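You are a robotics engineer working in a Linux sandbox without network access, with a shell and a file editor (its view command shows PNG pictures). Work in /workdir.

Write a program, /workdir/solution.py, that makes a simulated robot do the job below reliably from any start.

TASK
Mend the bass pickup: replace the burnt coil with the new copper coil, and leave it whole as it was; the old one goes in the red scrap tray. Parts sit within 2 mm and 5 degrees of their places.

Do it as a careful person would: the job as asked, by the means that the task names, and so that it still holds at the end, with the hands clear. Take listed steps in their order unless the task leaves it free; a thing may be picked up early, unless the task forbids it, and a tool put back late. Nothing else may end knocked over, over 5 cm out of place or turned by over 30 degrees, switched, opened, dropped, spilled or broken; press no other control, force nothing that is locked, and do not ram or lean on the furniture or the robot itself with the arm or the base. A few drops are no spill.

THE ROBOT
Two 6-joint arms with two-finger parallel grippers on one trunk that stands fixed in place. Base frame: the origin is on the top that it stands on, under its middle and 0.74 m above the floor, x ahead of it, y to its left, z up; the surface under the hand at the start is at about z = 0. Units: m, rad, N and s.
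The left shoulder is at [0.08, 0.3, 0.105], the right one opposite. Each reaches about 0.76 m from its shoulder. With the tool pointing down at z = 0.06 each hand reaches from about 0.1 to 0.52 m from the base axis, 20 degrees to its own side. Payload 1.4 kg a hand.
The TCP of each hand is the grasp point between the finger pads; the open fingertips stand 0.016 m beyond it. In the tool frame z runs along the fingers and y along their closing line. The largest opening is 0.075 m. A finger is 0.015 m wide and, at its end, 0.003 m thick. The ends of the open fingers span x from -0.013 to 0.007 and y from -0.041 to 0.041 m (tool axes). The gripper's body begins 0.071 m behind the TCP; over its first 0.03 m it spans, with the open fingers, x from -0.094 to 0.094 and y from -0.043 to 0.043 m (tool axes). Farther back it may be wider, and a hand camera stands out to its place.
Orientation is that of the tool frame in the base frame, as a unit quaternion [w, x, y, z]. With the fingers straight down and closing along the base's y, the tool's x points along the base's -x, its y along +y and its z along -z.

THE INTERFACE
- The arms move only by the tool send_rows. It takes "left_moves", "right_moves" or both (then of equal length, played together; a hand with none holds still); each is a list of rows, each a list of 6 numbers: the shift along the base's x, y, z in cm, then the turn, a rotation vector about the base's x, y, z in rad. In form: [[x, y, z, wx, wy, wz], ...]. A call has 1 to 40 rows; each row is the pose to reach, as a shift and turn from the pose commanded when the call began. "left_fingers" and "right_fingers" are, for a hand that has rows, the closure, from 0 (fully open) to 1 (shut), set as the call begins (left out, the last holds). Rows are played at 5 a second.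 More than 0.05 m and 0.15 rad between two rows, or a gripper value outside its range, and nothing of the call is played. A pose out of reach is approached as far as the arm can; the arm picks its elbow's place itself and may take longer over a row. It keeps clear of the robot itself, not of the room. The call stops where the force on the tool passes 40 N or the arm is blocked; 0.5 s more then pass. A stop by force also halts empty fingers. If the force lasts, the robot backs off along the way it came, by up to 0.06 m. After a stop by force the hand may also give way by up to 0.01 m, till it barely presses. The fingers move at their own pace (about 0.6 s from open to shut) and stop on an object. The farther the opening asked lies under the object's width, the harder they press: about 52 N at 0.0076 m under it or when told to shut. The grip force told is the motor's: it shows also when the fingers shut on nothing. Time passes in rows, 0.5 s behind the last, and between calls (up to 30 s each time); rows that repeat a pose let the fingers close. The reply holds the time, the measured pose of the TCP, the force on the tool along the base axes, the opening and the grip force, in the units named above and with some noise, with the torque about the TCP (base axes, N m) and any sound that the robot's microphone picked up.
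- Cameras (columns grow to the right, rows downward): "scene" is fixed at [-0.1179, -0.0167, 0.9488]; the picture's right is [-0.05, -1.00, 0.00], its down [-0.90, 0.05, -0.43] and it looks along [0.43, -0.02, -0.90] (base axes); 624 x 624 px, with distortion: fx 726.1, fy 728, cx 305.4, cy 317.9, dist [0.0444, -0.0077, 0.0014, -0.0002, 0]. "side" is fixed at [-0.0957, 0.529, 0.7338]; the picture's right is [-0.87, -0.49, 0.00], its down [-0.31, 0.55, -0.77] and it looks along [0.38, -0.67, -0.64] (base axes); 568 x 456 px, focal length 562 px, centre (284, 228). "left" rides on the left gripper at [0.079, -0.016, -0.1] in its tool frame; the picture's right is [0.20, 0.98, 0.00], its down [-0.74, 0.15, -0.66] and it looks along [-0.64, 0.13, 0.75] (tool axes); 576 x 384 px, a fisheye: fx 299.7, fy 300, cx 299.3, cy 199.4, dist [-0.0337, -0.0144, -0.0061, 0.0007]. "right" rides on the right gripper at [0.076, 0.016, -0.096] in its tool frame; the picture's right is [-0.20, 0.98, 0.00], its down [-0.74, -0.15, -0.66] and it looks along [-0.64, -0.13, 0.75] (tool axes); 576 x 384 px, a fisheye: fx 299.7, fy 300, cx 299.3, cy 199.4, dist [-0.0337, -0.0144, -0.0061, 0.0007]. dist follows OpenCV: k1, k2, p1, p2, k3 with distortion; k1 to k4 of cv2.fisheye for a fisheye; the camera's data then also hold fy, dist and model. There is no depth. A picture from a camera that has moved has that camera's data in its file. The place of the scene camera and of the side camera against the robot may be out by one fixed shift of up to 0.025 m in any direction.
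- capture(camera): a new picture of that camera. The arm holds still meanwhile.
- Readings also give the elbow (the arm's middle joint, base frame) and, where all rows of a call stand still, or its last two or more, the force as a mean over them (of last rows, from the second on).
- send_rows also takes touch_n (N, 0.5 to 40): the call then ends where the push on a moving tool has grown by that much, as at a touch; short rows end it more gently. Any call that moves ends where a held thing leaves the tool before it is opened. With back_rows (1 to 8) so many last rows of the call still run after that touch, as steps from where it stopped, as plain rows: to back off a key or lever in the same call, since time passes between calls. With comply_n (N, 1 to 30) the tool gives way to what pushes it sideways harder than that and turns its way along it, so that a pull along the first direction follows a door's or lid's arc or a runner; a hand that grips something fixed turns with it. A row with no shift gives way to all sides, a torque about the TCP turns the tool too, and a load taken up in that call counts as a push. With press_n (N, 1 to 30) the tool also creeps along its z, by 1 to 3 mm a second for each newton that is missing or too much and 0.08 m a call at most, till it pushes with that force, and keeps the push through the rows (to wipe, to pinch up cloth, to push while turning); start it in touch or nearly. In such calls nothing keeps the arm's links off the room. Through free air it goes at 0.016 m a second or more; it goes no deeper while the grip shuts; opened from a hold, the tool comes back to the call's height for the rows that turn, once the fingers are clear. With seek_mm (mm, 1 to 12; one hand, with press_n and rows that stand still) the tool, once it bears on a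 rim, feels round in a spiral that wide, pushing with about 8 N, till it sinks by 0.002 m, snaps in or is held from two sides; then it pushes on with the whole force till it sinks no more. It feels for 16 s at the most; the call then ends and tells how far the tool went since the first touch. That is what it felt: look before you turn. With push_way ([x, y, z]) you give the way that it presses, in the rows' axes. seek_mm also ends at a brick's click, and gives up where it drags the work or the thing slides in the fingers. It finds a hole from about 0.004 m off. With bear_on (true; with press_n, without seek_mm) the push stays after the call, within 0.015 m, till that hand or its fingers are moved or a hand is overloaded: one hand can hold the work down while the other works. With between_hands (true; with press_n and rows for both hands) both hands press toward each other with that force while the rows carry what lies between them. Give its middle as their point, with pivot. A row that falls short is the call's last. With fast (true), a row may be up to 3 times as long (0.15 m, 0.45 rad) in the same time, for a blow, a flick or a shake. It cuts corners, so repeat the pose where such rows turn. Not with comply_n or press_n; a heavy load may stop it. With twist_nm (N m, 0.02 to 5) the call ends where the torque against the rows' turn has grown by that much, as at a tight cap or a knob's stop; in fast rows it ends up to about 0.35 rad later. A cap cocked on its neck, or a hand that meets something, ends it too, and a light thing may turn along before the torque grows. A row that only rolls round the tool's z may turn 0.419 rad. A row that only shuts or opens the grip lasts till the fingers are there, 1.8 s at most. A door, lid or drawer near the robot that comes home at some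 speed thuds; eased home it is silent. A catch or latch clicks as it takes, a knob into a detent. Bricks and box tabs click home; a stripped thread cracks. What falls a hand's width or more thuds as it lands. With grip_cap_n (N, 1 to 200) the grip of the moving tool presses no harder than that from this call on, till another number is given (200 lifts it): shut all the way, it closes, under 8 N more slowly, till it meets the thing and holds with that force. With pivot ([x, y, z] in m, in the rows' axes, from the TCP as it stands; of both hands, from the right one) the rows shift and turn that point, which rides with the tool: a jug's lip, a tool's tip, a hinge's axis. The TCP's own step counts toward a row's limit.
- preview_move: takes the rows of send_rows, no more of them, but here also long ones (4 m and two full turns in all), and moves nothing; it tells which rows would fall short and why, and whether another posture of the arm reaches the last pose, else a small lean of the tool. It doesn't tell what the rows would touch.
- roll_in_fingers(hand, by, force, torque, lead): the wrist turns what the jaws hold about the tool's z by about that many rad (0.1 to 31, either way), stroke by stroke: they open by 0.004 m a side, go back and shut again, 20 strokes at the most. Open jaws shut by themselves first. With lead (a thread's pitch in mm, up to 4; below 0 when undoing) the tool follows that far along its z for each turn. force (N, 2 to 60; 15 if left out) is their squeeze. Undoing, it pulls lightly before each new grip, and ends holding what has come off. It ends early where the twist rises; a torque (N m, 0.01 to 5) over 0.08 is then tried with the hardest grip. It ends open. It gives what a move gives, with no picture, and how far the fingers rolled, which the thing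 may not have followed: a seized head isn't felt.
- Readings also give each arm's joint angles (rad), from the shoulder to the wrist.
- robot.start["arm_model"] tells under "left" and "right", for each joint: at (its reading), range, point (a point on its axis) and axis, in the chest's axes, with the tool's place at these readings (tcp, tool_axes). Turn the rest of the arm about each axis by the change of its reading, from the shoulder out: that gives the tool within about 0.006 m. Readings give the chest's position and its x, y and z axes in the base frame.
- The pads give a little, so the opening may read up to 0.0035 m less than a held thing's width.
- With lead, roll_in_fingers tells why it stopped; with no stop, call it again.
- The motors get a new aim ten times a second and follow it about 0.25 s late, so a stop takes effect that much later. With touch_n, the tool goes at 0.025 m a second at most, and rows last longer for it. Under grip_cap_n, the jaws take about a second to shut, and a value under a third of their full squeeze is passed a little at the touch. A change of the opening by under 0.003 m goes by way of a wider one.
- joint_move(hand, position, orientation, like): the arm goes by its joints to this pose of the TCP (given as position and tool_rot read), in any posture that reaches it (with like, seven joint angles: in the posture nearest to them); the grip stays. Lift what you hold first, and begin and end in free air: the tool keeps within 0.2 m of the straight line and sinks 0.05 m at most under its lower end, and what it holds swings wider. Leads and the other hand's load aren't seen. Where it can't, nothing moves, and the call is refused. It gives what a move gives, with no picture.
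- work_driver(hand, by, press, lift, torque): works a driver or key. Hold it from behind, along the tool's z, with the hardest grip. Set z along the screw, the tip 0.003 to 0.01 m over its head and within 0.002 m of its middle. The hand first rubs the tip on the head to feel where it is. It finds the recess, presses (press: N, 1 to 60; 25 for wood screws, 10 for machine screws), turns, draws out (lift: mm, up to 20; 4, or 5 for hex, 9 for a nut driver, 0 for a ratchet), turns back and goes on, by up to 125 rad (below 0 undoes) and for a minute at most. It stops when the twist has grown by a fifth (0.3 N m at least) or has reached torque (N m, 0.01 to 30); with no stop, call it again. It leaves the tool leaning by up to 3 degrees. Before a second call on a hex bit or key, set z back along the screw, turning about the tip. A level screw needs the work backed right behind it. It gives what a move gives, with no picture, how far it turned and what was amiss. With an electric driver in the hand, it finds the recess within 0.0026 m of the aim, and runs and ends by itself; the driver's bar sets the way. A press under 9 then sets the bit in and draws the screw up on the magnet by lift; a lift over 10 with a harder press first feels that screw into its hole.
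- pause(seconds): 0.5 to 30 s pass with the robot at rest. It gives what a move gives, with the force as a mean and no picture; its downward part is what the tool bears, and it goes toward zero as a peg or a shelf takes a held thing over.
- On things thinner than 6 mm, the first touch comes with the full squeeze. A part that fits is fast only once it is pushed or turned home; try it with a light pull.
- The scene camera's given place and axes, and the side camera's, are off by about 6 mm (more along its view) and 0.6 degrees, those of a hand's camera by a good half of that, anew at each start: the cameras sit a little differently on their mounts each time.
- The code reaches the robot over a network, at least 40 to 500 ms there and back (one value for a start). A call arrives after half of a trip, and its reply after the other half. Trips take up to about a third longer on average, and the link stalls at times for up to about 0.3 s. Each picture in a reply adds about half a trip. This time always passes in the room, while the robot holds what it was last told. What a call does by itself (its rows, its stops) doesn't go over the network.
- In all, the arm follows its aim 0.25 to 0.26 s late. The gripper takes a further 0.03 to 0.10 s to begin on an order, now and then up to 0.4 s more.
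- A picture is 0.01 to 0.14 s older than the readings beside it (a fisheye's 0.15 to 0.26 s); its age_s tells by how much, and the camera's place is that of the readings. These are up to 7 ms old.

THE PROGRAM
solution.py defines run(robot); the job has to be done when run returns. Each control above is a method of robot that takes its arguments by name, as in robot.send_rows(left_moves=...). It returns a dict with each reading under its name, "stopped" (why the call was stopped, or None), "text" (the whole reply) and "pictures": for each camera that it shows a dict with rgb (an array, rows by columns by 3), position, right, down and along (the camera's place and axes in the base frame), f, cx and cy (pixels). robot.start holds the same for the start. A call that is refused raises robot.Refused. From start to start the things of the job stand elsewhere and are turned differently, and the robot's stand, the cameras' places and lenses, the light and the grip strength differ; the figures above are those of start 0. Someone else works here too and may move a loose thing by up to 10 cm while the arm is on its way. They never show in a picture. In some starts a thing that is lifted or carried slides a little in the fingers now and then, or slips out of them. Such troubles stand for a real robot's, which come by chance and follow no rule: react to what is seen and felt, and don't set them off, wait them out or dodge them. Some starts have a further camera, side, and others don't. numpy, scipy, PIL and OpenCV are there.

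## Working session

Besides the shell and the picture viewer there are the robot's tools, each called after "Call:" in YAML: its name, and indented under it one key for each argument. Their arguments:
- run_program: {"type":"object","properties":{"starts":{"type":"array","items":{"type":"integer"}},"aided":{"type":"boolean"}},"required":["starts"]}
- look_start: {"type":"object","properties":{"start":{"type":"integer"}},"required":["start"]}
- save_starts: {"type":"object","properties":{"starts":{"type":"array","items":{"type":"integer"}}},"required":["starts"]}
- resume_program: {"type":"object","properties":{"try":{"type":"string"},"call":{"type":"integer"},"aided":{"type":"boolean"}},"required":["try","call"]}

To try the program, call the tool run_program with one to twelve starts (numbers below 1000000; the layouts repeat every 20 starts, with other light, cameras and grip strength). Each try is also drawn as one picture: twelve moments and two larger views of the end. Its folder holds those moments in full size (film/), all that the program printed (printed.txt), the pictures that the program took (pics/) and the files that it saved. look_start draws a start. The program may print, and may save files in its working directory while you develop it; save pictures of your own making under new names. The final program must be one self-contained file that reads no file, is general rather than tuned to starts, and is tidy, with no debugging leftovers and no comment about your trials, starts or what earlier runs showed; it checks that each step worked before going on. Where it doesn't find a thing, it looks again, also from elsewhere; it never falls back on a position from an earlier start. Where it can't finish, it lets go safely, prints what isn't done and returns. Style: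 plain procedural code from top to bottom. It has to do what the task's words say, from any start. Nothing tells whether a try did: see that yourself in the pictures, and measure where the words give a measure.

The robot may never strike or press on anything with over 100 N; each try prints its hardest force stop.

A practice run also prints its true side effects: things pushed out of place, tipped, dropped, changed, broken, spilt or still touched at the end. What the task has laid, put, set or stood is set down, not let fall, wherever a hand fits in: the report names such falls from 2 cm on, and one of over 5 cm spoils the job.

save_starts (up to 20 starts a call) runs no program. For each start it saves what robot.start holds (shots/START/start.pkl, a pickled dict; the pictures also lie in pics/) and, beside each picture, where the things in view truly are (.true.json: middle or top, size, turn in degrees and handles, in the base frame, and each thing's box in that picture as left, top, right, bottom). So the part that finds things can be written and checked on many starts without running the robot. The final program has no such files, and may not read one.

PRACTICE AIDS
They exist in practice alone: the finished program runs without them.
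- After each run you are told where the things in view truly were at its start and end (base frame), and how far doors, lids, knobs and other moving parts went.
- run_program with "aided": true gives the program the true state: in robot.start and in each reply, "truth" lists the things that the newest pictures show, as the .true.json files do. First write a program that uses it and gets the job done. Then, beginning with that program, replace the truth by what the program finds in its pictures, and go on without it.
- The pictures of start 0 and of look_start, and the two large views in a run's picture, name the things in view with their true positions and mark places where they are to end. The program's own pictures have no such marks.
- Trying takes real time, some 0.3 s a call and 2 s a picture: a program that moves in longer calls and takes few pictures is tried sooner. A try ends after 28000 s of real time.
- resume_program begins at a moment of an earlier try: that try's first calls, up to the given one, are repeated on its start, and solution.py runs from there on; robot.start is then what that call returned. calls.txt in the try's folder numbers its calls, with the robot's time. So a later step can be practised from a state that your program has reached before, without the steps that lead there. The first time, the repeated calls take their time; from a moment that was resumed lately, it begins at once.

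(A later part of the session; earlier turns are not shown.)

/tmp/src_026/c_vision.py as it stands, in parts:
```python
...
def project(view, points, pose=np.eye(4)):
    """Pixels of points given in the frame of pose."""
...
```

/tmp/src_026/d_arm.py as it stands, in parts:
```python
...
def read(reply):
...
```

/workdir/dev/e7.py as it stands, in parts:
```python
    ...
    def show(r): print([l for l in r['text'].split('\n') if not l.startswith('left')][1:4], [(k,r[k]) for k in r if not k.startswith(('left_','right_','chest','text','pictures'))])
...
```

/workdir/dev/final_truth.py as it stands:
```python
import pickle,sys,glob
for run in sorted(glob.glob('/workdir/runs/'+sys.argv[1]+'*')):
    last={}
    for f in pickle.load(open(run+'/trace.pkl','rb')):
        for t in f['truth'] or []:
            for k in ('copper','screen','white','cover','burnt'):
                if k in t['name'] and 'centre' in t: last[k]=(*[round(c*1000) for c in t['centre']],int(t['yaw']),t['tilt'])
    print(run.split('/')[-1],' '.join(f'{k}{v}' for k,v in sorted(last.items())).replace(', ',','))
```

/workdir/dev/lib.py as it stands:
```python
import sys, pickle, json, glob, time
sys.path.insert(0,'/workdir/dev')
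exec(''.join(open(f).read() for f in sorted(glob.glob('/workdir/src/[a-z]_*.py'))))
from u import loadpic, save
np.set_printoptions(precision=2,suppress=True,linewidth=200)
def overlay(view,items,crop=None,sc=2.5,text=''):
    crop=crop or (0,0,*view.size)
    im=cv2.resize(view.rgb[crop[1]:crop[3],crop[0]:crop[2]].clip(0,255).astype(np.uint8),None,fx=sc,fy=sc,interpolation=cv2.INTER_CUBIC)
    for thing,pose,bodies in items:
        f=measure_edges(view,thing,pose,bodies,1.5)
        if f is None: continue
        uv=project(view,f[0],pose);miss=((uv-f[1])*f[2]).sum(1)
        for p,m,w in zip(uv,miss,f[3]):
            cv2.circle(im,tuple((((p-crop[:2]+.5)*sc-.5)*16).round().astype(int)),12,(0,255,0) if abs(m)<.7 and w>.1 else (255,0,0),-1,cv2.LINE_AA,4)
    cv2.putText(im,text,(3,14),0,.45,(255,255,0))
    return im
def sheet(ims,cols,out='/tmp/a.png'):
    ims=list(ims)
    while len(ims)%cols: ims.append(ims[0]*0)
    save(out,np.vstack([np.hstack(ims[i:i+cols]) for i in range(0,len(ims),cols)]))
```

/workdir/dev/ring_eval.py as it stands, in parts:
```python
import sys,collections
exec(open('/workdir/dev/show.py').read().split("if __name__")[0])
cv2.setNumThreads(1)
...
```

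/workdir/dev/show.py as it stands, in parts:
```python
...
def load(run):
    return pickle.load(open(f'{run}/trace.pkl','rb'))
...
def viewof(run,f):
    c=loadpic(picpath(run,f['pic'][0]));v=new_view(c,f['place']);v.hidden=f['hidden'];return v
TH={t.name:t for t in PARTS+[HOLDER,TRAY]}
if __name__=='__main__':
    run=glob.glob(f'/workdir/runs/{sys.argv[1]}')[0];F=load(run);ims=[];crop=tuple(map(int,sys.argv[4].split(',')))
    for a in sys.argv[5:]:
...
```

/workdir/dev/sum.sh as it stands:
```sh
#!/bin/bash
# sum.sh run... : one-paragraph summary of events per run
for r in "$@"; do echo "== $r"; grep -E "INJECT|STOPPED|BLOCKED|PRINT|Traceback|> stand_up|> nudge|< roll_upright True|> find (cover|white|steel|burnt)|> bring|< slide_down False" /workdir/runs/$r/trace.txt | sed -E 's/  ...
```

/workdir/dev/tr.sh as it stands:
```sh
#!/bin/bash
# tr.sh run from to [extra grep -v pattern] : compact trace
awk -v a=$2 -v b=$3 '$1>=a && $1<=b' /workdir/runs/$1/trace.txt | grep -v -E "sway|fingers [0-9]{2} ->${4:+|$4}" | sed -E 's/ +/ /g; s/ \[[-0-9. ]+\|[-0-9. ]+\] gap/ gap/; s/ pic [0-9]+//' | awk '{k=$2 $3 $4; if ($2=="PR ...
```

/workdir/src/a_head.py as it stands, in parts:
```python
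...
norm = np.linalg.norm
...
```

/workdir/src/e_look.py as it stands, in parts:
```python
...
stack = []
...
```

Call:
run_program:
  starts: [80,81,83,84,88,91,96,97]
  aided: true

```text
start 80: the program ran to its end; ended at 971 s after 394 calls; force stops 0; side effects: none; picture: runs/031_start80/film.png
truly, at the start (base frame, m): copper coil middle [0.146, -0.047, 0.006], turned 101.0 degrees; blue pickup cover middle [0.269, -0.115, 0.039], turned -90.0 degrees; scrap top [0.284, -0.275, 0.004], turned 0.0 degrees; valve shield middle [0.379, 0.275, 0.03], turned -90.0 degrees; valve shield middle [0.439, 0.275, 0.03], turned -90.0 degrees; valve shield middle [0.379, 0.219, 0.03], turned -90.0 degrees; green pilot jewel middle [0.319, 0.275, 0.009], turned -90.0 degrees; valve shield middle [0.379, 0.163, 0.03], turned -90.0 degrees; red scrap tray middle [0.284, -0.275, 0.013], turned 0.0 degrees; pointer knob middle [0.259, 0.275, 0.008], turned -100.0 degrees; red fuse cap middle [0.319, 0.163, 0.01], turned -90.0 degrees; pointer knob middle [0.259, 0.219, 0.008], turned -145.0 degrees; red patch plug middle [0.31, -0.422, 0.007], turned -90.0 degrees; pointer knob middle [0.259, 0.163, 0.008], turned -60.0 degrees; pointer knob middle [0.199, 0.275, 0.008], turned -70.0 degrees; red patch plug middle [0.31, -0.464, 0.007], turned -90.0 degrees
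truly, at the end (base frame, m): copper coil middle [0.345, -0.085, 0.011], turned 95.0 degrees; steel screen middle [0.194, -0.146, 0.004], turned -75.0 degrees; white taped coil middle [0.328, -0.114, 0.007], turned -86.0 degrees; blue pickup cover middle [0.375, -0.128, 0.014], turned -93.0 degrees; burnt coil middle [0.283, -0.275, 0.01], turned 180.0 degrees; scrap top [0.284, -0.275, 0.004], turned 0.0 degrees; valve shield middle [0.379, 0.275, 0.03], turned -90.0 degrees; valve shield middle [0.439, 0.275, 0.03], turned -90.0 degrees; valve shield middle [0.379, 0.219, 0.03], turned -90.0 degrees; green pilot jewel middle [0.319, 0.275, 0.009], turned -90.0 degrees; valve shield middle [0.379, 0.163, 0.03], turned -90.0 degrees; pointer knob middle [0.259, 0.275, 0.008], turned -100.0 degrees; red scrap tray middle [0.284, -0.275, 0.013], turned 0.0 degrees; red fuse cap middle [0.319, 0.163, 0.01], turned -90.0 degrees; pointer knob middle [0.259, 0.219, 0.008], turned -145.0 degrees; red patch plug middle [0.31, -0.422, 0.007], turned -90.0 degrees
The white coil is not in the fingers.
Stopped: the copper coil could not be brought to its place. Not done: fit the copper coil, fit the steel screen, fit the white coil, fit the cover, see that the burnt coil is still in the tray.

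start 81: the program ran to its end; ended at 620 s after 268 calls; force stops 0; side effects: none; picture: runs/031_start81/film.png
truly, at the start (base frame, m): copper coil middle [0.157, -0.118, 0.006], turned 14.0 degrees; white taped coil middle [0.269, -0.115, 0.044], turned -90.0 degrees; blue pickup cover middle [0.269, -0.115, 0.039], turned -90.0 degrees; scrap top [0.339, 0.042, 0.004], turned -1.0 degrees; valve shield middle [0.379, 0.275, 0.03], turned -90.0 degrees; valve shield middle [0.439, 0.275, 0.03], turned -90.0 degrees; valve shield middle [0.379, 0.219, 0.03], turned -90.0 degrees; green pilot jewel middle [0.319, 0.275, 0.009], turned -90.0 degrees; valve shield middle [0.379, 0.163, 0.03], turned -90.0 degrees; pointer knob middle [0.259, 0.275, 0.008], turned -100.0 degrees; red fuse cap middle [0.319, 0.163, 0.01], turned -90.0 degrees; pointer knob middle [0.259, 0.219, 0.008], turned -145.0 degrees; red patch plug middle [0.31, -0.422, 0.007], turned -90.0 degrees; pointer knob middle [0.259, 0.163, 0.008], turned -60.0 degrees; pointer knob middle [0.199, 0.275, 0.008], turned -70.0 degrees; red patch plug middle [0.31, -0.464, 0.007], turned -90.0 degrees
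truly, at the end (base frame, m): copper coil middle [0.269, -0.115, 0.03], turned -90.0 degrees; white taped coil middle [0.269, -0.115, 0.044], turned -90.0 degrees; blue pickup cover middle [0.269, -0.115, 0.039], turned -90.0 degrees; burnt coil middle [0.337, 0.043, 0.01], turned 180.0 degrees; scrap top [0.339, 0.042, 0.004], turned -1.0 degrees; valve shield middle [0.379, 0.275, 0.03], turned -90.0 degrees; valve shield middle [0.439, 0.275, 0.03], turned -90.0 degrees; valve shield middle [0.379, 0.219, 0.03], turned -90.0 degrees; green pilot jewel middle [0.319, 0.275, 0.009], turned -90.0 degrees; valve shield middle [0.379, 0.163, 0.03], turned -90.0 degrees; pointer knob middle [0.259, 0.275, 0.008], turned -100.0 degrees; red fuse cap middle [0.319, 0.163, 0.01], turned -90.0 degrees; pointer knob middle [0.259, 0.219, 0.008], turned -145.0 degrees; pointer knob middle [0.259, 0.163, 0.008], turned -60.0 degrees; red patch plug middle [0.31, -0.422, 0.007], turned -90.0 degrees; pointer knob middle [0.199, 0.275, 0.008], turned -70.0 degrees
The pickup is mended and the burnt coil is in the scrap tray.

start 83: the program ran to its end; ended at 548 s after 245 calls; force stops 0; side effects: none; picture: runs/031_start83/film.png
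truly, at the start (base frame, m): copper coil middle [0.129, -0.169, 0.006], turned 133.0 degrees; white taped coil middle [0.319, -0.165, 0.044], turned -90.0 degrees; blue pickup cover middle [0.319, -0.165, 0.039], turned -90.0 degrees; scrap top [0.334, -0.325, 0.004], turned 0.0 degrees; valve shield middle [0.429, 0.225, 0.03], turned -90.0 degrees; valve shield middle [0.429, 0.169, 0.03], turned -90.0 degrees; green pilot jewel middle [0.369, 0.225, 0.009], turned -90.0 degrees; red scrap tray middle [0.334, -0.325, 0.013], turned 0.0 degrees; valve shield middle [0.489, 0.225, 0.03], turned -90.0 degrees; pointer knob middle [0.309, 0.225, 0.008], turned -100.0 degrees; valve shield middle [0.429, 0.113, 0.03], turned -90.0 degrees; pointer knob middle [0.309, 0.169, 0.008], turned -145.0 degrees; red fuse cap middle [0.369, 0.113, 0.01], turned -90.0 degrees; pointer knob middle [0.309, 0.113, 0.008], turned -60.0 degrees; pointer knob middle [0.249, 0.225, 0.008], turned -70.0 degrees; pointer knob middle [0.249, 0.169, 0.008], turned -125.0 degrees
truly, at the end (base frame, m): copper coil middle [0.319, -0.165, 0.031], turned -90.0 degrees; white taped coil middle [0.319, -0.165, 0.044], turned -90.0 degrees; blue pickup cover middle [0.319, -0.165, 0.039], turned -90.0 degrees; burnt coil middle [0.333, -0.326, 0.01], turned 180.0 degrees; scrap top [0.334, -0.325, 0.004], turned 0.0 degrees; valve shield middle [0.429, 0.225, 0.03], turned -90.0 degrees; valve shield middle [0.429, 0.169, 0.03], turned -90.0 degrees; green pilot jewel middle [0.369, 0.225, 0.009], turned -90.0 degrees; valve shield middle [0.489, 0.225, 0.03], turned -90.0 degrees; pointer knob middle [0.309, 0.225, 0.008], turned -100.0 degrees; valve shield middle [0.429, 0.113,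 0.03], turned -90.0 degrees; pointer knob middle [0.309, 0.169, 0.008], turned -145.0 degrees; red scrap tray middle [0.334, -0.325, 0.013], turned 0.0 degrees; red fuse cap middle [0.369, 0.113, 0.01], turned -90.0 degrees; pointer knob middle [0.309, 0.113, 0.008], turned -60.0 degrees; pointer knob middle [0.249, 0.225, 0.008], turned -70.0 degrees
The copper coil is not in the fingers.
The pickup is mended and the burnt coil is in the scrap tray.

start 84: the program ran to its end; ended at 628 s after 302 calls; force stops 0; side effects: none; picture: runs/031_start84/film.png
truly, at the start (base frame, m): copper coil middle [0.066, -0.143, 0.006], turned -72.0 degrees; blue pickup cover middle [0.269, -0.115, 0.039], turned -90.0 degrees; scrap top [0.284, -0.275, 0.004], turned 0.0 degrees; valve shield middle [0.379, 0.275, 0.03], turned -90.0 degrees; valve shield middle [0.439, 0.275, 0.03], turned -90.0 degrees; valve shield middle [0.379, 0.219, 0.03], turned -90.0 degrees; green pilot jewel middle [0.319, 0.275, 0.009], turned -90.0 degrees; valve shield middle [0.379, 0.163, 0.03], turned -90.0 degrees; red scrap tray middle [0.284, -0.275, 0.013], turned 0.0 degrees; pointer knob middle [0.259, 0.275, 0.008], turned -100.0 degrees; red fuse cap middle [0.319, 0.163, 0.01], turned -90.0 degrees; pointer knob middle [0.259, 0.219, 0.008], turned -145.0 degrees; red patch plug middle [0.31, -0.422, 0.007], turned -90.0 degrees; pointer knob middle [0.259, 0.163, 0.008], turned -60.0 degrees; red patch plug middle [0.31, -0.464, 0.007], turned -90.0 degrees; pointer knob middle [0.199, 0.275, 0.008], turned -70.0 degrees
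truly, at the end (base frame, m): copper coil middle [0.269, -0.115, 0.031], turned -90.0 degrees; blue pickup cover middle [0.269, -0.115, 0.039], turned -90.0 degrees; burnt coil middle [0.282, -0.276, 0.01], turned 180.0 degrees; scrap top [0.284, -0.275, 0.004], turned 0.0 degrees; valve shield middle [0.379, 0.275, 0.03], turned -90.0 degrees; valve shield middle [0.439, 0.275, 0.03], turned -90.0 degrees; valve shield middle [0.379, 0.219, 0.03], turned -90.0 degrees; green pilot jewel middle [0.319, 0.275, 0.009], turned -90.0 degrees; valve shield middle [0.379, 0.163, 0.03], turned -90.0 degrees; red scrap tray middle [0.284, -0.275, 0.013], turned 0.0 degrees; pointer knob middle [0.259, 0.275, 0.008], turned -100.0 degrees; red fuse cap middle [0.319, 0.163, 0.01], turned -90.0 degrees; pointer knob middle [0.259, 0.219, 0.008], turned -145.0 degrees; red patch plug middle [0.31, -0.422, 0.007], turned -90.0 degrees; pointer knob middle [0.259, 0.163, 0.008], turned -60.0 degrees; pointer knob middle [0.199, 0.275, 0.008], turned -70.0 degrees
The pickup is mended and the burnt coil is in the scrap tray.

start 88: the program ran to its end; ended at 621 s after 308 calls; force stops 0; side effects: none; picture: runs/031_start88/film.png
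truly, at the start (base frame, m): copper coil middle [0.411, -0.236, 0.006], turned 97.0 degrees; white taped coil middle [0.319, -0.215, 0.044], turned -90.0 degrees; blue pickup cover middle [0.319, -0.215, 0.039], turned -90.0 degrees; scrap top [0.334, -0.375, 0.004], turned 0.0 degrees; amplifier chassis middle [0.334, 0.4, 0.063], turned -90.0 degrees; red scrap tray middle [0.334, -0.375, 0.013], turned 0.0 degrees; valve shield middle [0.429, 0.175, 0.03], turned -90.0 degrees; green pilot jewel middle [0.369, 0.175, 0.009], turned -90.0 degrees; valve shield middle [0.489, 0.175, 0.03], turned -90.0 degrees; pointer knob middle [0.309, 0.175, 0.008], turned -100.0 degrees; valve shield middle [0.429, 0.119, 0.03], turned -90.0 degrees; pickup leaflet middle [0.597, -0.178, 0.133], turned -96.0 degrees; pointer knob middle [0.249, 0.175, 0.008], turned -70.0 degrees; pointer knob middle [0.309, 0.119, 0.008], turned -145.0 degrees; amplifier leaflet middle [0.633, 0.4, 0.133], turned -90.0 degrees; valve shield middle [0.429, 0.063, 0.03], turned -90.0 degrees
truly, at the end (base frame, m): copper coil middle [0.319, -0.215, 0.031], turned -90.0 degrees; white taped coil middle [0.319, -0.215, 0.044], turned -90.0 degrees; blue pickup cover middle [0.319, -0.215, 0.039], turned -90.0 degrees; burnt coil middle [0.333, -0.376, 0.01], turned 180.0 degrees; scrap top [0.334, -0.375, 0.004], turned 0.0 degrees; amplifier chassis middle [0.334, 0.4, 0.063], turned -90.0 degrees; valve shield middle [0.429, 0.175, 0.03], turned -90.0 degrees; red scrap tray middle [0.334, -0.375, 0.013], turned 0.0 degrees; green pilot jewel middle [0.369, 0.175, 0.009], turned -90.0 degrees; valve shield middle [0.489, 0.175, 0.03], turned -90.0 degrees; pointer knob middle [0.309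, 0.175, 0.008], turned -100.0 degrees; valve shield middle [0.429, 0.119, 0.03], turned -90.0 degrees; pickup leaflet middle [0.597, -0.178, 0.133], turned -96.0 degrees; pointer knob middle [0.249, 0.175, 0.008], turned -70.0 degrees; pointer knob middle [0.309, 0.119, 0.008], turned -145.0 degrees; amplifier leaflet middle [0.633, 0.4, 0.133], turned -90.0 degrees
The pickup is mended and the burnt coil is in the scrap tray.

start 91: the program ran to its end; ended at 819 s after 387 calls; force stops 0; side effects: none; picture: runs/031_start91/film.png
truly, at the start (base frame, m): copper coil middle [0.372, -0.041, 0.006], turned 55.0 degrees; blue pickup cover middle [0.269, -0.115, 0.039], turned -90.0 degrees; scrap top [0.177, -0.107, 0.004], turned 92.0 degrees; valve shield middle [0.379, 0.275, 0.03], turned -90.0 degrees; valve shield middle [0.439, 0.275, 0.03], turned -90.0 degrees; valve shield middle [0.379, 0.219, 0.03], turned -90.0 degrees; green pilot jewel middle [0.319, 0.275, 0.009], turned -90.0 degrees; valve shield middle [0.379, 0.163, 0.03], turned -90.0 degrees; pointer knob middle [0.259, 0.275, 0.008], turned -100.0 degrees; red fuse cap middle [0.319, 0.163, 0.01], turned -90.0 degrees; pointer knob middle [0.259, 0.219, 0.008], turned -145.0 degrees; red patch plug middle [0.31, -0.422, 0.007], turned -90.0 degrees; pointer knob middle [0.259, 0.163, 0.008], turned -60.0 degrees; pointer knob middle [0.199, 0.275, 0.008], turned -70.0 degrees; red patch plug middle [0.31, -0.464, 0.007], turned -90.0 degrees; pickup leaflet middle [0.559, -0.121, 0.133], turned -86.0 degrees
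truly, at the end (base frame, m): copper coil middle [0.269, -0.115, 0.03], turned -90.0 degrees; blue pickup cover middle [0.269, -0.115, 0.039], turned -90.0 degrees; burnt coil middle [0.177, -0.111, 0.01], turned -88.0 degrees; scrap top [0.177, -0.107, 0.004], turned 92.0 degrees; valve shield middle [0.379, 0.275, 0.03], turned -90.0 degrees; valve shield middle [0.439, 0.275, 0.03], turned -90.0 degrees; valve shield middle [0.379, 0.219, 0.03], turned -90.0 degrees; green pilot jewel middle [0.319, 0.275, 0.009], turned -90.0 degrees; valve shield middle [0.379, 0.163, 0.03], turned -90.0 degrees; pointer knob middle [0.259, 0.275, 0.008], turned -100.0 degrees; red fuse cap middle [0.319, 0.163, 0.01], turned -90.0 degrees; pointer knob middle [0.259, 0.219, 0.008], turned -145.0 degrees; pointer knob middle [0.259, 0.163, 0.008], turned -60.0 degrees; red patch plug middle [0.31, -0.422, 0.007], turned -90.0 degrees; pointer knob middle [0.199, 0.275, 0.008], turned -70.0 degrees; pickup leaflet middle [0.559, -0.121, 0.133], turned -86.0 degrees
The burnt coil is not in the fingers.
The copper coil is not in the fingers.
The pickup is mended and the burnt coil is in the scrap tray.

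start 96: the program ran to its end; ended at 1051 s after 511 calls; force stops 0; side effects: none; picture: runs/031_start96/film.png
truly, at the start (base frame, m): copper coil middle [0.148, -0.08, 0.006], turned -112.0 degrees; white taped coil middle [0.319, -0.165, 0.044], turned -90.0 degrees; blue pickup cover middle [0.319, -0.165, 0.039], turned -90.0 degrees; scrap top [0.334, -0.325, 0.004], turned 0.0 degrees; valve shield middle [0.429, 0.225, 0.03], turned -90.0 degrees; red scrap tray middle [0.334, -0.325, 0.013], turned 0.0 degrees; green pilot jewel middle [0.369, 0.225, 0.009], turned -90.0 degrees; valve shield middle [0.489, 0.225, 0.03], turned -90.0 degrees; valve shield middle [0.429, 0.169, 0.03], turned -90.0 degrees; pointer knob middle [0.309, 0.225, 0.008], turned -100.0 degrees; amplifier chassis middle [0.334, 0.45, 0.063], turned -90.0 degrees; pointer knob middle [0.309, 0.169, 0.008], turned -145.0 degrees; pointer knob middle [0.249, 0.225, 0.008], turned -70.0 degrees; valve shield middle [0.429, 0.113, 0.03], turned -90.0 degrees; red patch plug middle [0.36, -0.472, 0.007], turned -90.0 degrees; red fuse cap middle [0.369, 0.113, 0.01], turned -90.0 degrees
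truly, at the end (base frame, m): copper coil middle [0.319, -0.165, 0.031], turned -90.0 degrees; steel screen middle [0.419, -0.073, 0.004], turned -90.0 degrees; white taped coil middle [0.212, -0.164, 0.007], turned -84.0 degrees; blue pickup cover middle [0.423, -0.177, 0.014], turned -91.0 degrees; burnt coil middle [0.332, -0.325, 0.01], turned -180.0 degrees; scrap top [0.334, -0.325, 0.004], turned 0.0 degrees; valve shield middle [0.429, 0.225, 0.03], turned -90.0 degrees; green pilot jewel middle [0.369, 0.225, 0.009], turned -90.0 degrees; red scrap tray middle [0.334, -0.325, 0.013], turned 0.0 degrees; valve shield middle [0.489, 0.225, 0.03], turned -90.0 degrees; valve shield middle [0.429, 0.169, 0.03], turned -90.0 degrees; pointer knob middle [0.309, 0.225, 0.008], turned -100.0 degrees; amplifier chassis middle [0.334, 0.45, 0.063], turned -90.0 degrees; pointer knob middle [0.309, 0.169, 0.008], turned -145.0 degrees; pointer knob middle [0.249, 0.225, 0.008], turned -70.0 degrees; valve shield middle [0.429, 0.113, 0.03], turned -90.0 degrees
The steel screen is not in the fingers.
The steel screen is not in the fingers.
The steel screen is not in the fingers.
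The steel screen is not in the fingers.
The steel screen is not in the fingers.
The steel screen is not in the fingers.
The steel screen is not in the fingers.
The steel screen is not in the fingers.
The steel screen is not in the fingers.
Stopped: the steel screen could not be brought to its place. Not done: fit the steel screen, fit the white coil, fit the cover, see that the burnt coil is still in the tray.

start 97: the program ran to its end; ended at 554 s after 265 calls; force stops 0; side effects: none; picture: runs/031_start97/film.png
truly, at the start (base frame, m): copper coil middle [0.204, 0.038, 0.006], turned -77.0 degrees; white taped coil middle [0.269, -0.115, 0.044], turned -90.0 degrees; blue pickup cover middle [0.269, -0.115, 0.039], turned -90.0 degrees; scrap top [0.284, -0.275, 0.004], turned 0.0 degrees; valve shield middle [0.379, 0.275, 0.03], turned -90.0 degrees; valve shield middle [0.439, 0.275, 0.03], turned -90.0 degrees; valve shield middle [0.379, 0.219, 0.03], turned -90.0 degrees; green pilot jewel middle [0.319, 0.275, 0.009], turned -90.0 degrees; valve shield middle [0.379, 0.163, 0.03], turned -90.0 degrees; red scrap tray middle [0.284, -0.275, 0.013], turned 0.0 degrees; pointer knob middle [0.259, 0.275, 0.008], turned -100.0 degrees; red fuse cap middle [0.319, 0.163, 0.01], turned -90.0 degrees; pointer knob middle [0.259, 0.219, 0.008], turned -145.0 degrees; red patch plug middle [0.31, -0.422, 0.007], turned -90.0 degrees; pointer knob middle [0.259, 0.163, 0.008], turned -60.0 degrees; pointer knob middle [0.199, 0.275, 0.008], turned -70.0 degrees
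truly, at the end (base frame, m): copper coil middle [0.269, -0.115, 0.03], turned -90.0 degrees; blue pickup cover middle [0.269, -0.115, 0.039], turned -90.0 degrees; burnt coil middle [0.281, -0.276, 0.01], turned 180.0 degrees; scrap top [0.284, -0.275, 0.004], turned 0.0 degrees; valve shield middle [0.379, 0.275, 0.03], turned -90.0 degrees; valve shield middle [0.439, 0.275, 0.03], turned -90.0 degrees; valve shield middle [0.379, 0.219, 0.03], turned -90.0 degrees; green pilot jewel middle [0.319, 0.275, 0.009], turned -90.0 degrees; valve shield middle [0.379, 0.163, 0.03], turned -90.0 degrees; pointer knob middle [0.259, 0.275, 0.008], turned -100.0 degrees; red scrap tray middle [0.284, -0.275, 0.013], turned 0.0 degrees; red fuse cap middle [0.319, 0.163, 0.01], turned -90.0 degrees; pointer knob middle [0.259, 0.219, 0.008], turned -145.0 degrees; red patch plug middle [0.31, -0.422, 0.007], turned -90.0 degrees; pointer knob middle [0.259, 0.163, 0.008], turned -60.0 degrees; pickup leaflet middle [0.564, -0.131, 0.133], turned -87.0 degrees
The burnt coil is not in the fingers.
The pickup is mended and the burnt coil is in the scrap tray.
```

```bash
cd /workdir; python3 dev/final_truth.py 031; python3 dev/nudged.py 031; dev/sum.sh 031_start80 031_start96 031_start91 | cut -c1-2500
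```

```text
031_start80 burnt(283,-275,10,180,0) copper(345,-85,11,95,138) cover(375,-128,14,-93,0) screen(194,-146,4,-75,0) white(328,-114,7,-86,180)
031_start81 burnt(337,43,10,180,0) copper(269,-115,30,-90,0) cover(269,-115,39,-90,0) screen(269,-115,40,-90,0) white(269,-115,44,-90,0)
031_start83 burnt(333,-326,10,180,0) copper(319,-165,31,-90,0) cover(319,-165,39,-90,0) screen(319,-165,40,-90,0) white(319,-165,44,-90,0)
031_start84 burnt(282,-276,10,180,0) copper(269,-115,31,-90,0) cover(269,-115,39,-90,0) screen(269,-115,40,-90,0) white(269,-115,44,-90,180)
031_start88 burnt(333,-376,10,180,0) copper(319,-215,31,-90,0) cover(319,-215,39,-90,0) screen(319,-215,40,-90,0) white(319,-215,44,-90,0)
031_start91 burnt(177,-111,10,-88,0) copper(269,-115,30,-90,0) cover(269,-115,39,-90,0) screen(269,-115,40,-90,0) white(269,-115,44,-90,0)
031_start96 burnt(332,-325,10,-180,0) copper(319,-165,31,-90,180) cover(423,-177,14,-91,0) screen(419,-73,4,-90,180) white(212,-164,7,-84,0)
031_start97 burnt(281,-276,10,180,0) copper(269,-115,30,-90,0) cover(269,-115,39,-90,0) screen(269,-115,40,-90,0) white(269,-115,44,-90,180)
031_start80 {} {}
031_start81 {} {}
031_start83 {} {'white': 71}
031_start84 {} {}
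031_start88 {} {'cover': 57, 'white': 36}
031_start91 {} {'copper': 59}
031_start96 {} {}
031_start97 {} {}
== 031_start80
23 cover park | 39 white park | 46 STOPPED the held thing left the tool; | 46 PRINT The white is not in the fingers | 50 screen park | 58 INJECT screen [ 33. -65. 42.] | 66 burnt scrap | 83 copper fit | 94 INJECT copper [-16. 64. 42.] | 392 PRINT Stopped: the copper could not  | 
== 031_start96
21 cover park | 37 white park | 52 screen park | 60 INJECT screen [ -1. -36. 48.] | 70 burnt scrap | 89 copper fit | 100 INJECT copper [-13. -84. 42.] | 114 > nudge copper | 177 screen fit | 201 < slide_down False | (x4) 259 PRINT The screen is not in the finge | (x2) 308 < slide_down False | (x4) 358 PRINT The screen is not in the finge | (x7) 461 < slide_down False | (x4) 509 PRINT Stopped: the screen could not  | 
== 031_start91
21 cover park | 36 white park | 53 screen park | 76 burnt scrap | 84 PRINT The burnt is not in the fingers | 107 copper fit | 121 INJECT copper [30. 97. 42.] | 135 > nudge copper | 177 STOPPED the held thing left the tool | 177 PRINT The copper is not in the finge | 185 > stand_up copper [281.6 50.84 2.97] | 208 < roll_upright True | 237 screen fit | 261 white fit | 291 < slide_down False | (x2) 313 cover fit | 326 INJECT cover [-40. -94. 42.] | 384 burnt scrap | 385 PRINT The pickup is mended and the b | 
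```

```bash
cd /workdir && W=170 dev/tr.sh 031_start80 39 50; for r in 031_start83 031_start84 031_start97 031_start91; do echo == $r; grep -n "STOPPED\|INJECT\|PRINT" runs/$r/trace.txt | cut -c1-120; done
```

```text
 39 see cover (378.4 -133.5 -0.0 h-89.8 t0.1) 95/100 true [371, -128, 14] -90.0 0
 39 see cover* (379.2 -132.6 -4.4 h-89.9 t0.7) 87/100 true [371, -128, 14] -90.0 0
 39 see cover** (376.6 -133.5 -0.1 h-89.8 t0.2) 41/100 true [371, -128, 14] -90.0 0
 39 > bring white coil park is_parked
 39 > take white coil
 41 move (278.1 -121.2 80.1 h-90.4 t0.0) gap 38.2 t 92
 42 see holder (276.7 -120.2 0.0 h-90.1 t0.2) 96/100 
 42 see white coil (277.4 -119.7 37.1 h-90.2 t0.5) 93/76/100 rel[-0.50 0.74 37.10 | -0.0 -0.5 -0.1] true [269, -115, 44] -90.0 0
 43 move (276.6 -120.2 72.0 h-90.1 t0.0) gap 38.2 t 94
 44 move (276.6 -120.2 61.0 h-90.1 t0.0) gap 38.2 t 95
 45 fingers 0 -> 17.5
 46 STOPPED stopped in row 5 (right hand): the held thing left the tool; the commanded pose is now the measured one
 46 move (276.6 -120.2 82.1 h-90.1 t0.0) gap 0.0 t 100
 46 PRINT The white coil is not in the fingers.
 47 > locate white coil
 48 see holder (277.4 -120.5 0.4 h-90.1 t0.1) 96/100 
 48 see white coil None 52/48/0 true [329, -113, 7] -86.0 180
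 48 see white coil None 30/31/22 true [329, -113, 7] -86.0 180
 48 see white coil* None 38/2 true [329, -113, 7] -86.0 180
 49 move (277.5 -143.6 95.0 h-90.3 t0.0) gap 38.0 t 104
 50 see holder (277.7 -120.4 -0.8 h-90.3 t0.6) 78/100 
 50 see white coil None 59/59/6 true [329, -113, 7] -86.0 180
 50 see white coil None 25/23/8 true [329, -113, 7] -86.0 180
 50 see white coil* None 42/9 true [329, -113, 7] -86.0 180
 50 see white coil (337.6 -120.7 0.1 h-86.1 t0.2) 89/97/100 82/79/100 75/71/100 true [329, -113, 7] -86.0 180
 50 see white coil* (336.3 -100.2 0.2 h93.7 t0.1) 70/88 68/90 64/86 true [329, -113, 7] -86.0 180
 50 > bring steel screen park is_parked
 50 > take steel screen
== 031_start83
71: 44    INJECT white coil [25. 60. 42.] [-16.   0.   3.]
123: 78   INJECT burnt coil [  7. -33.  51.] [  0.   0. -15.]
185:117   STOPPED stopped in row 8 (right hand): the held thing left the tool; the commanded pose is now the measured on
187:117   PRINT The copper coil is not in the fingers.
381:243 PRINT The pickup is mended and the burnt coil is in the scrap tray.
== 031_start84
50: 31    INJECT cover [  10. -105.   42.] [-24.   0.  11.]
356:237   INJECT white coil [23. 43. 42.] [15.  0. -3.]
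455:300 PRINT The pickup is mended and the burnt coil is in the scrap tray.
== 031_start97
113: 75   STOPPED stopped in row 7 (right hand): the held thing left the tool; the commanded pose is now the measured on
115: 75   PRINT The burnt coil is not in the fingers.
168:109   INJECT copper coil [   5. -106.   42.] [6. 0. 5.]
302:194   INJECT white coil [-33.  92.  42.] [ 30.   0. -10.]
408:263 PRINT The pickup is mended and the burnt coil is in the scrap tray.
== 031_start91
118: 84   PRINT The burnt coil is not in the fingers.
183:121     INJECT copper coil [30. 97. 42.] [-21.   0.  -4.]
271:177   STOPPED stopped in row 14 (right hand): the held thing left the tool; the commanded pose is now the measured o
272:177   PRINT The copper coil is not in the fingers.
512:326   INJECT cover [-40. -94.  42.] [33.  0. -1.]
605:385 PRINT The pickup is mended and the burnt coil is in the scrap tray.
```

```bash
cd /workdir && W=170 dev/tr.sh 031_start80 94 150 | cut -c1-150
```

```text
 94 see copper coil (154.0 -50.0 38.9 h100.6 t0.5) grip[-0.04 -0.01 -17.59 | -0.1 0.7 -0.2] true [146, -46, 42] 101.0 0
 94 > fit view
 94 > park view
 94 > set_down (286.1 29.4 0.0 h165.8 t0.0)
 94 INJECT copper coil [-16. 64. 42.] [-21. 0. 15.]
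 95 move (347.9 -103.6 58.7 h-75.1 t20.6) gap 20.2 t 185
 97 move (371.1 -88.3 77.1 h-75.1 t14.0) gap 60.1 t 189
 98 fingers 0 -> 0.7
 98 < set_down False
 99 > locate copper coil
100 see copper coil None 27/27/0 true [345, -85, 11] 95.0 138
100 see copper coil* None 33/0 true [345, -85, 11] 95.0 138
101 move (353.4 -135.2 95.0 h-75.6 t0.0) gap 40.7 t 198
102 see copper coil None 25/25/42 true [345, -85, 11] 95.0 138
102 see copper coil* None 33/47 true [345, -85, 11] 95.0 138
102 see copper coil (355.3 -93.6 2.0 h94.6 t0.4) 51/46/100 36/39/92 34/34/85 true [345, -85, 11] 95.0 138
102 see copper coil* (360.3 -92.5 0.3 h94.9 t0.1) 57/94 48/97 53/86 true [345, -85, 11] 95.0 138
102 see copper coil (356.2 -98.4 8.3 h-85.4 t3.5) 61/61/100 61/59/100 59/48/100 true [345, -85, 11] 95.0 138
102 see copper coil* (358.5 -109.6 21.3 h92.7 t23.3) 80/100 80/96 84/91 true [345, -85, 11] 95.0 138
103 move (324.6 -100.2 95.0 h154.4 t0.0) gap 40.7 t 212
104 see copper coil None 19/17/32 true [345, -85, 11] 95.0 138
104 see copper coil* None 21/11 true [345, -85, 11] 95.0 138
104 see copper coil (352.8 -90.7 -0.4 h94.7 t0.0) 35/34/100 36/36/89 30/31/84 true [345, -85, 11] 95.0 138
104 see copper coil* (352.7 -90.8 -0.5 h94.7 t0.1) 52/97 45/84 45/80 true [345, -85, 11] 95.0 138
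104 see copper coil (349.8 -88.5 3.8 h94.6 t8.9) 53/43/100 53/43/100 50/44/100 true [345, -85, 11] 95.0 138
104 see copper coil* (344.7 -90.9 3.3 h93.8 t24.3) 76/96 73/97 73/96 true [345, -85, 11] 95.0 138
105 move (332.6 -131.3 95.0 h-125.6 t0.0) gap 40.7 t 226
106 see copper coil None 24/23/30 true [345, -85, 11] 95.0 138
106 see copper coil* None 29/0 true [345, -85, 11] 95.0 138
106 see copper coil (351.1 -85.5 -0.2 h95.4 t0.0) 37/34/100 36/36/100 34/35/93 true [345, -85, 11] 95.0 138
106 see copper coil* (352.0 -83.5 -1.7 h95.6 t0.5) 79/100 75/99 68/83 true [345, -85, 11] 95.0 138
106 see copper coil (355.1 -97.3 1.2 h-86.3 t24.7) 54/58/93 45/51/100 54/49/93 true [345, -85, 11] 95.0 138
106 see copper coil* (357.2 -93.2 -12.1 h93.0 t5.1) 96/99 95/98 93/93 true [345, -85, 11] 95.0 138
106 > take copper coil
108 move (358.2 -123.3 95.0 h-85.4 t0.0) gap 40.7 t 238
109 see copper coil (353.4 -95.7 5.7 h-84.8 t3.5) 58/55/100 true [345, -85, 11] 95.0 138
109 see copper coil (352.8 -92.6 2.7 h95.3 t0.2) 59/53/100 44/45/92 41/42/84 true [345, -85, 11] 95.0 138
109 see steel screen (201.0 -151.1 -0.7 h104.4 t0.4) 75/99 true [194, -146, 4] -75.0 0
109 see white coil (335.1 -119.1 -0.6 h-85.2 t0.2) 89/82/100 true [328, -114, 7] -86.0 180
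109 see cover None 28/94 true [375, -128, 14] -93.0 0
109 see cover (382.5 -133.6 -0.3 h86.5 t0.1) 93/100 62/84 54/90 true [375, -128, 14] -93.0 0
109 > choose_grip copper coil
110 < choose_grip (array([[ 0.09, 1. , -0. , 352.79]
111 move (352.8 -92.6 49.7 h-84.7 t0.0) gap 40.7 t 242
112 see copper coil (352.1 -91.0 3.2 h95.1 t0.1) 53/46/100 true [345, -85, 11] 95.0 138
112 see copper coil (352.3 -90.5 1.1 h94.7 t0.2) 51/50/100 38/40/92 32/34/73 true [345, -85, 11] 95.0 138
112 > find copper coil
113 see copper coil None 36/38/13 92/87/0 41/41/0 true [345, -85, 11] 95.0 138
114 move (170.0 -230.0 140.0 h-147.5 t0.0) gap 40.7 t 251
115 see copper coil None 35/35/70 30/35/66 35/33/38 true [345, -85, 11] 95.0 138
116 see copper coil (342.7 -90.0 12.9 h94.6 t0.1) 66/62/100 46/42/57 45/45/57 true [345, -85, 11] 95.0 138
117 move (344.7 -115.0 115.0 h-85.4 t0.0) gap 40.7 t 259
118 see copper coil (352.9 -91.1 -0.1 h-84.6 t0.0) 47/50/100 41/47/88 30/28/86 true [345, -85, 11] 95.0 138
119 move (330.0 -330.0 140.0 h173.7 t0.0) gap 40.7 t 266
120 see copper coil None 42/39/37 46/38/15 32/35/0 true [345, -85, 11] 95.0 138
121 see copper coil (342.8 -89.9 12.6 h94.7 t0.1) 67/63/100 47/43/57 44/44/57 true [345, -85, 11] 95.0 138
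122 move (344.8 -114.8 115.0 h-85.3 t0.0) gap 40.7 t 276
123 see copper coil (353.9 -89.6 -0.5 h-84.6 t0.1) 50/53/100 32/34/86 29/37/78 true [345, -85, 11] 95.0 138
124 move (380.0 -170.0 140.0 h-157.9 t0.0) gap 40.7 t 282
125 see copper coil (352.7 -93.6 2.1 h94.9 t0.3) 58/52/100 33/36/75 35/34/73 true [345, -85, 11] 95.0 138
126 move (354.8 -118.5 115.0 h-85.1 t0.0) gap 40.7 t 289
127 see copper coil (354.5 -102.2 2.0 h95.1 t0.1) 54/53/89 38/34/92 40/39/81 true [345, -85, 11] 95.0 138
128 see copper coil None 39/38/39 35/36/24 93/87/0 true [345, -85, 11] 95.0 138
129 move (330.0 -10.0 140.0 h-133.0 t0.0) gap 40.7 t 296
130 see copper coil None 50/48/0 52/50/0 27/24/0 true [345, -85, 11] 95.0 138
131 see copper coil (347.3 -92.4 -1.7 h93.1 t0.0) 52/46/58 33/35/49 42/39/13 true [345, -85, 11] 95.0 138
132 move (190.0 30.0 140.0 h-111.5 t0.0) gap 40.7 t 304
133 see copper coil (365.1 -89.7 -10.4 h94.7 t0.0) 45/45/99 39/43/97 34/32/64 true [345, -85, 11] 95.0 138
134 move (367.1 -114.6 115.0 h-85.3 t0.0) gap 40.7 t 309
135 see copper coil (354.4 -89.4 -0.4 h96.3 t0.0) 36/32/100 38/36/81 37/36/63 true [345, -85, 11] 95.0 138
136 see copper coil (342.6 -89.8 13.1 h94.5 t0.1) 65/61/100 47/48/57 45/45/57 true [345, -85, 11] 95.0 138
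137 move (344.5 -114.7 115.0 h-85.5 t0.0) gap 40.7 t 315
138 see copper coil (354.0 -90.0 -0.1 h-84.8 t0.1) 48/49/100 29/28/86 30/29/82 true [345, -85, 11] 95.0 138
139 move (230.0 -400.0 140.0 h149.5 t0.0) gap 40.7 t 321
140 see copper coil None 57/57/0 32/30/0 25/20/0 true [345, -85, 11] 95.0 138
141 see copper coil (343.0 -90.1 11.9 h94.7 t0.1) 67/63/100 46/42/57 44/44/57 true [345, -85, 11] 95.0 138
142 move (345.0 -115.0 115.0 h-85.3 t0.0) gap 40.7 t 331
143 see copper coil (352.7 -91.0 1.1 h95.5 t0.2) 49/49/100 39/39/78 30/30/86 true [345, -85, 11] 95.0 138
143 < find False
143 > locate copper coil
144 see copper coil (352.3 -91.8 3.3 h95.5 t0.3) 52/45/100 true [345, -85, 11] 95.0 138
144 see copper coil* None 31/94 true [345, -85, 11] 95.0 138
145 move (355.1 -117.5 95.0 h-84.7 t0.0) gap 40.7 t 334
146 see copper coil (354.8 -94.1 3.9 h95.0 t0.3) 61/54/100 true [345, -85, 11] 95.0 138
146 see copper coil* (349.7 -92.8 3.8 h94.9 t0.9) 49/90 true [345, -85, 11] 95.0 138
146 > take copper coil
148 move (357.0 -119.0 95.0 h-85.0 t0.0) gap 40.7 t 338
149 see copper coil (354.4 -93.8 4.4 h94.9 t0.2) 61/54/100 true [345, -85, 11] 95.0 138
149 see steel screen (202.4 -150.9 -1.0 h104.4 t0.4) 73/99 true [194, -146, 4] -75.0 0
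149 see white coil (336.7 -119.7 -0.6 h-85.6 t0.4) 86/82/100 true [328, -114, 7] -86.0 180
149 see cover (384.0 -134.4 -0.5 h86.2 t0.2) 97/100 true [375, -128, 14] -93.0 0
149 > choose_grip copper coil
150 < choose_grip (array([[ 0.09, 1. , -0. , 354.36]
```

```bash
cd /workdir && cat > dev/faces.py <<'EOF'
# faces.py : rectified top faces of coils, upright vs flipped
import sys
exec(open('/workdir/dev/show.py').read().split("if __name__")[0])
def rect(v,part,pose,cell=0.125):
    x,y=np.meshgrid(np.arange(-48,48,cell),np.arange(-14,14,cell))
    px=project(v,np.stack([x,y,np.full_like(x,part.face)],-1),pose).astype(np.float32)
    return cv2.remap(v.rgb,px[...,0],px[...,1],cv2.INTER_CUBIC).clip(0,255).astype(np.uint8)
if __name__=='__main__':
    ims=[]
    for run,name,key in (('031_start84','white coil','white'),('031_start97','white coil','white'),('031_start96','copper coil','copper')):
        run='/workdir/runs/'+run; got={}
        for f in load(run):
            if f['thing']!=name or f['pose'] is None or f['toppled'] or name in f['stack'] or f['pic'][1]!='right': continue
            t=[t for t in f['truth'] if key in t['name']]
            if not t or 8<t[0]['tilt']<172 or norm(f['pose'][:2,3]-f['holder'][:2,3])<20: continue
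            k=(t[0]['tilt']>90,'held' if f['held']==name else 'near' if f['tool'][2,3]<60 else 'far')
            if k[1]!='far': got[k]=f
        for k in ((False,'near'),(True,'near'),(False,'held'),(True,'held')):
            if k not in got: ims.append(np.zeros((224,768,3),np.uint8)); continue
            f=got[k]; im=rect(viewof(run,f),TH[name],f['pose']); cv2.putText(im,f'{run[-2:]} {k} {f["pic"][0]}',(3,14),0,.5,(255,255,0)); ims.append(im)
    sheet(ims,2)
EOF
python3 dev/faces.py
```

```text
(no output)
```

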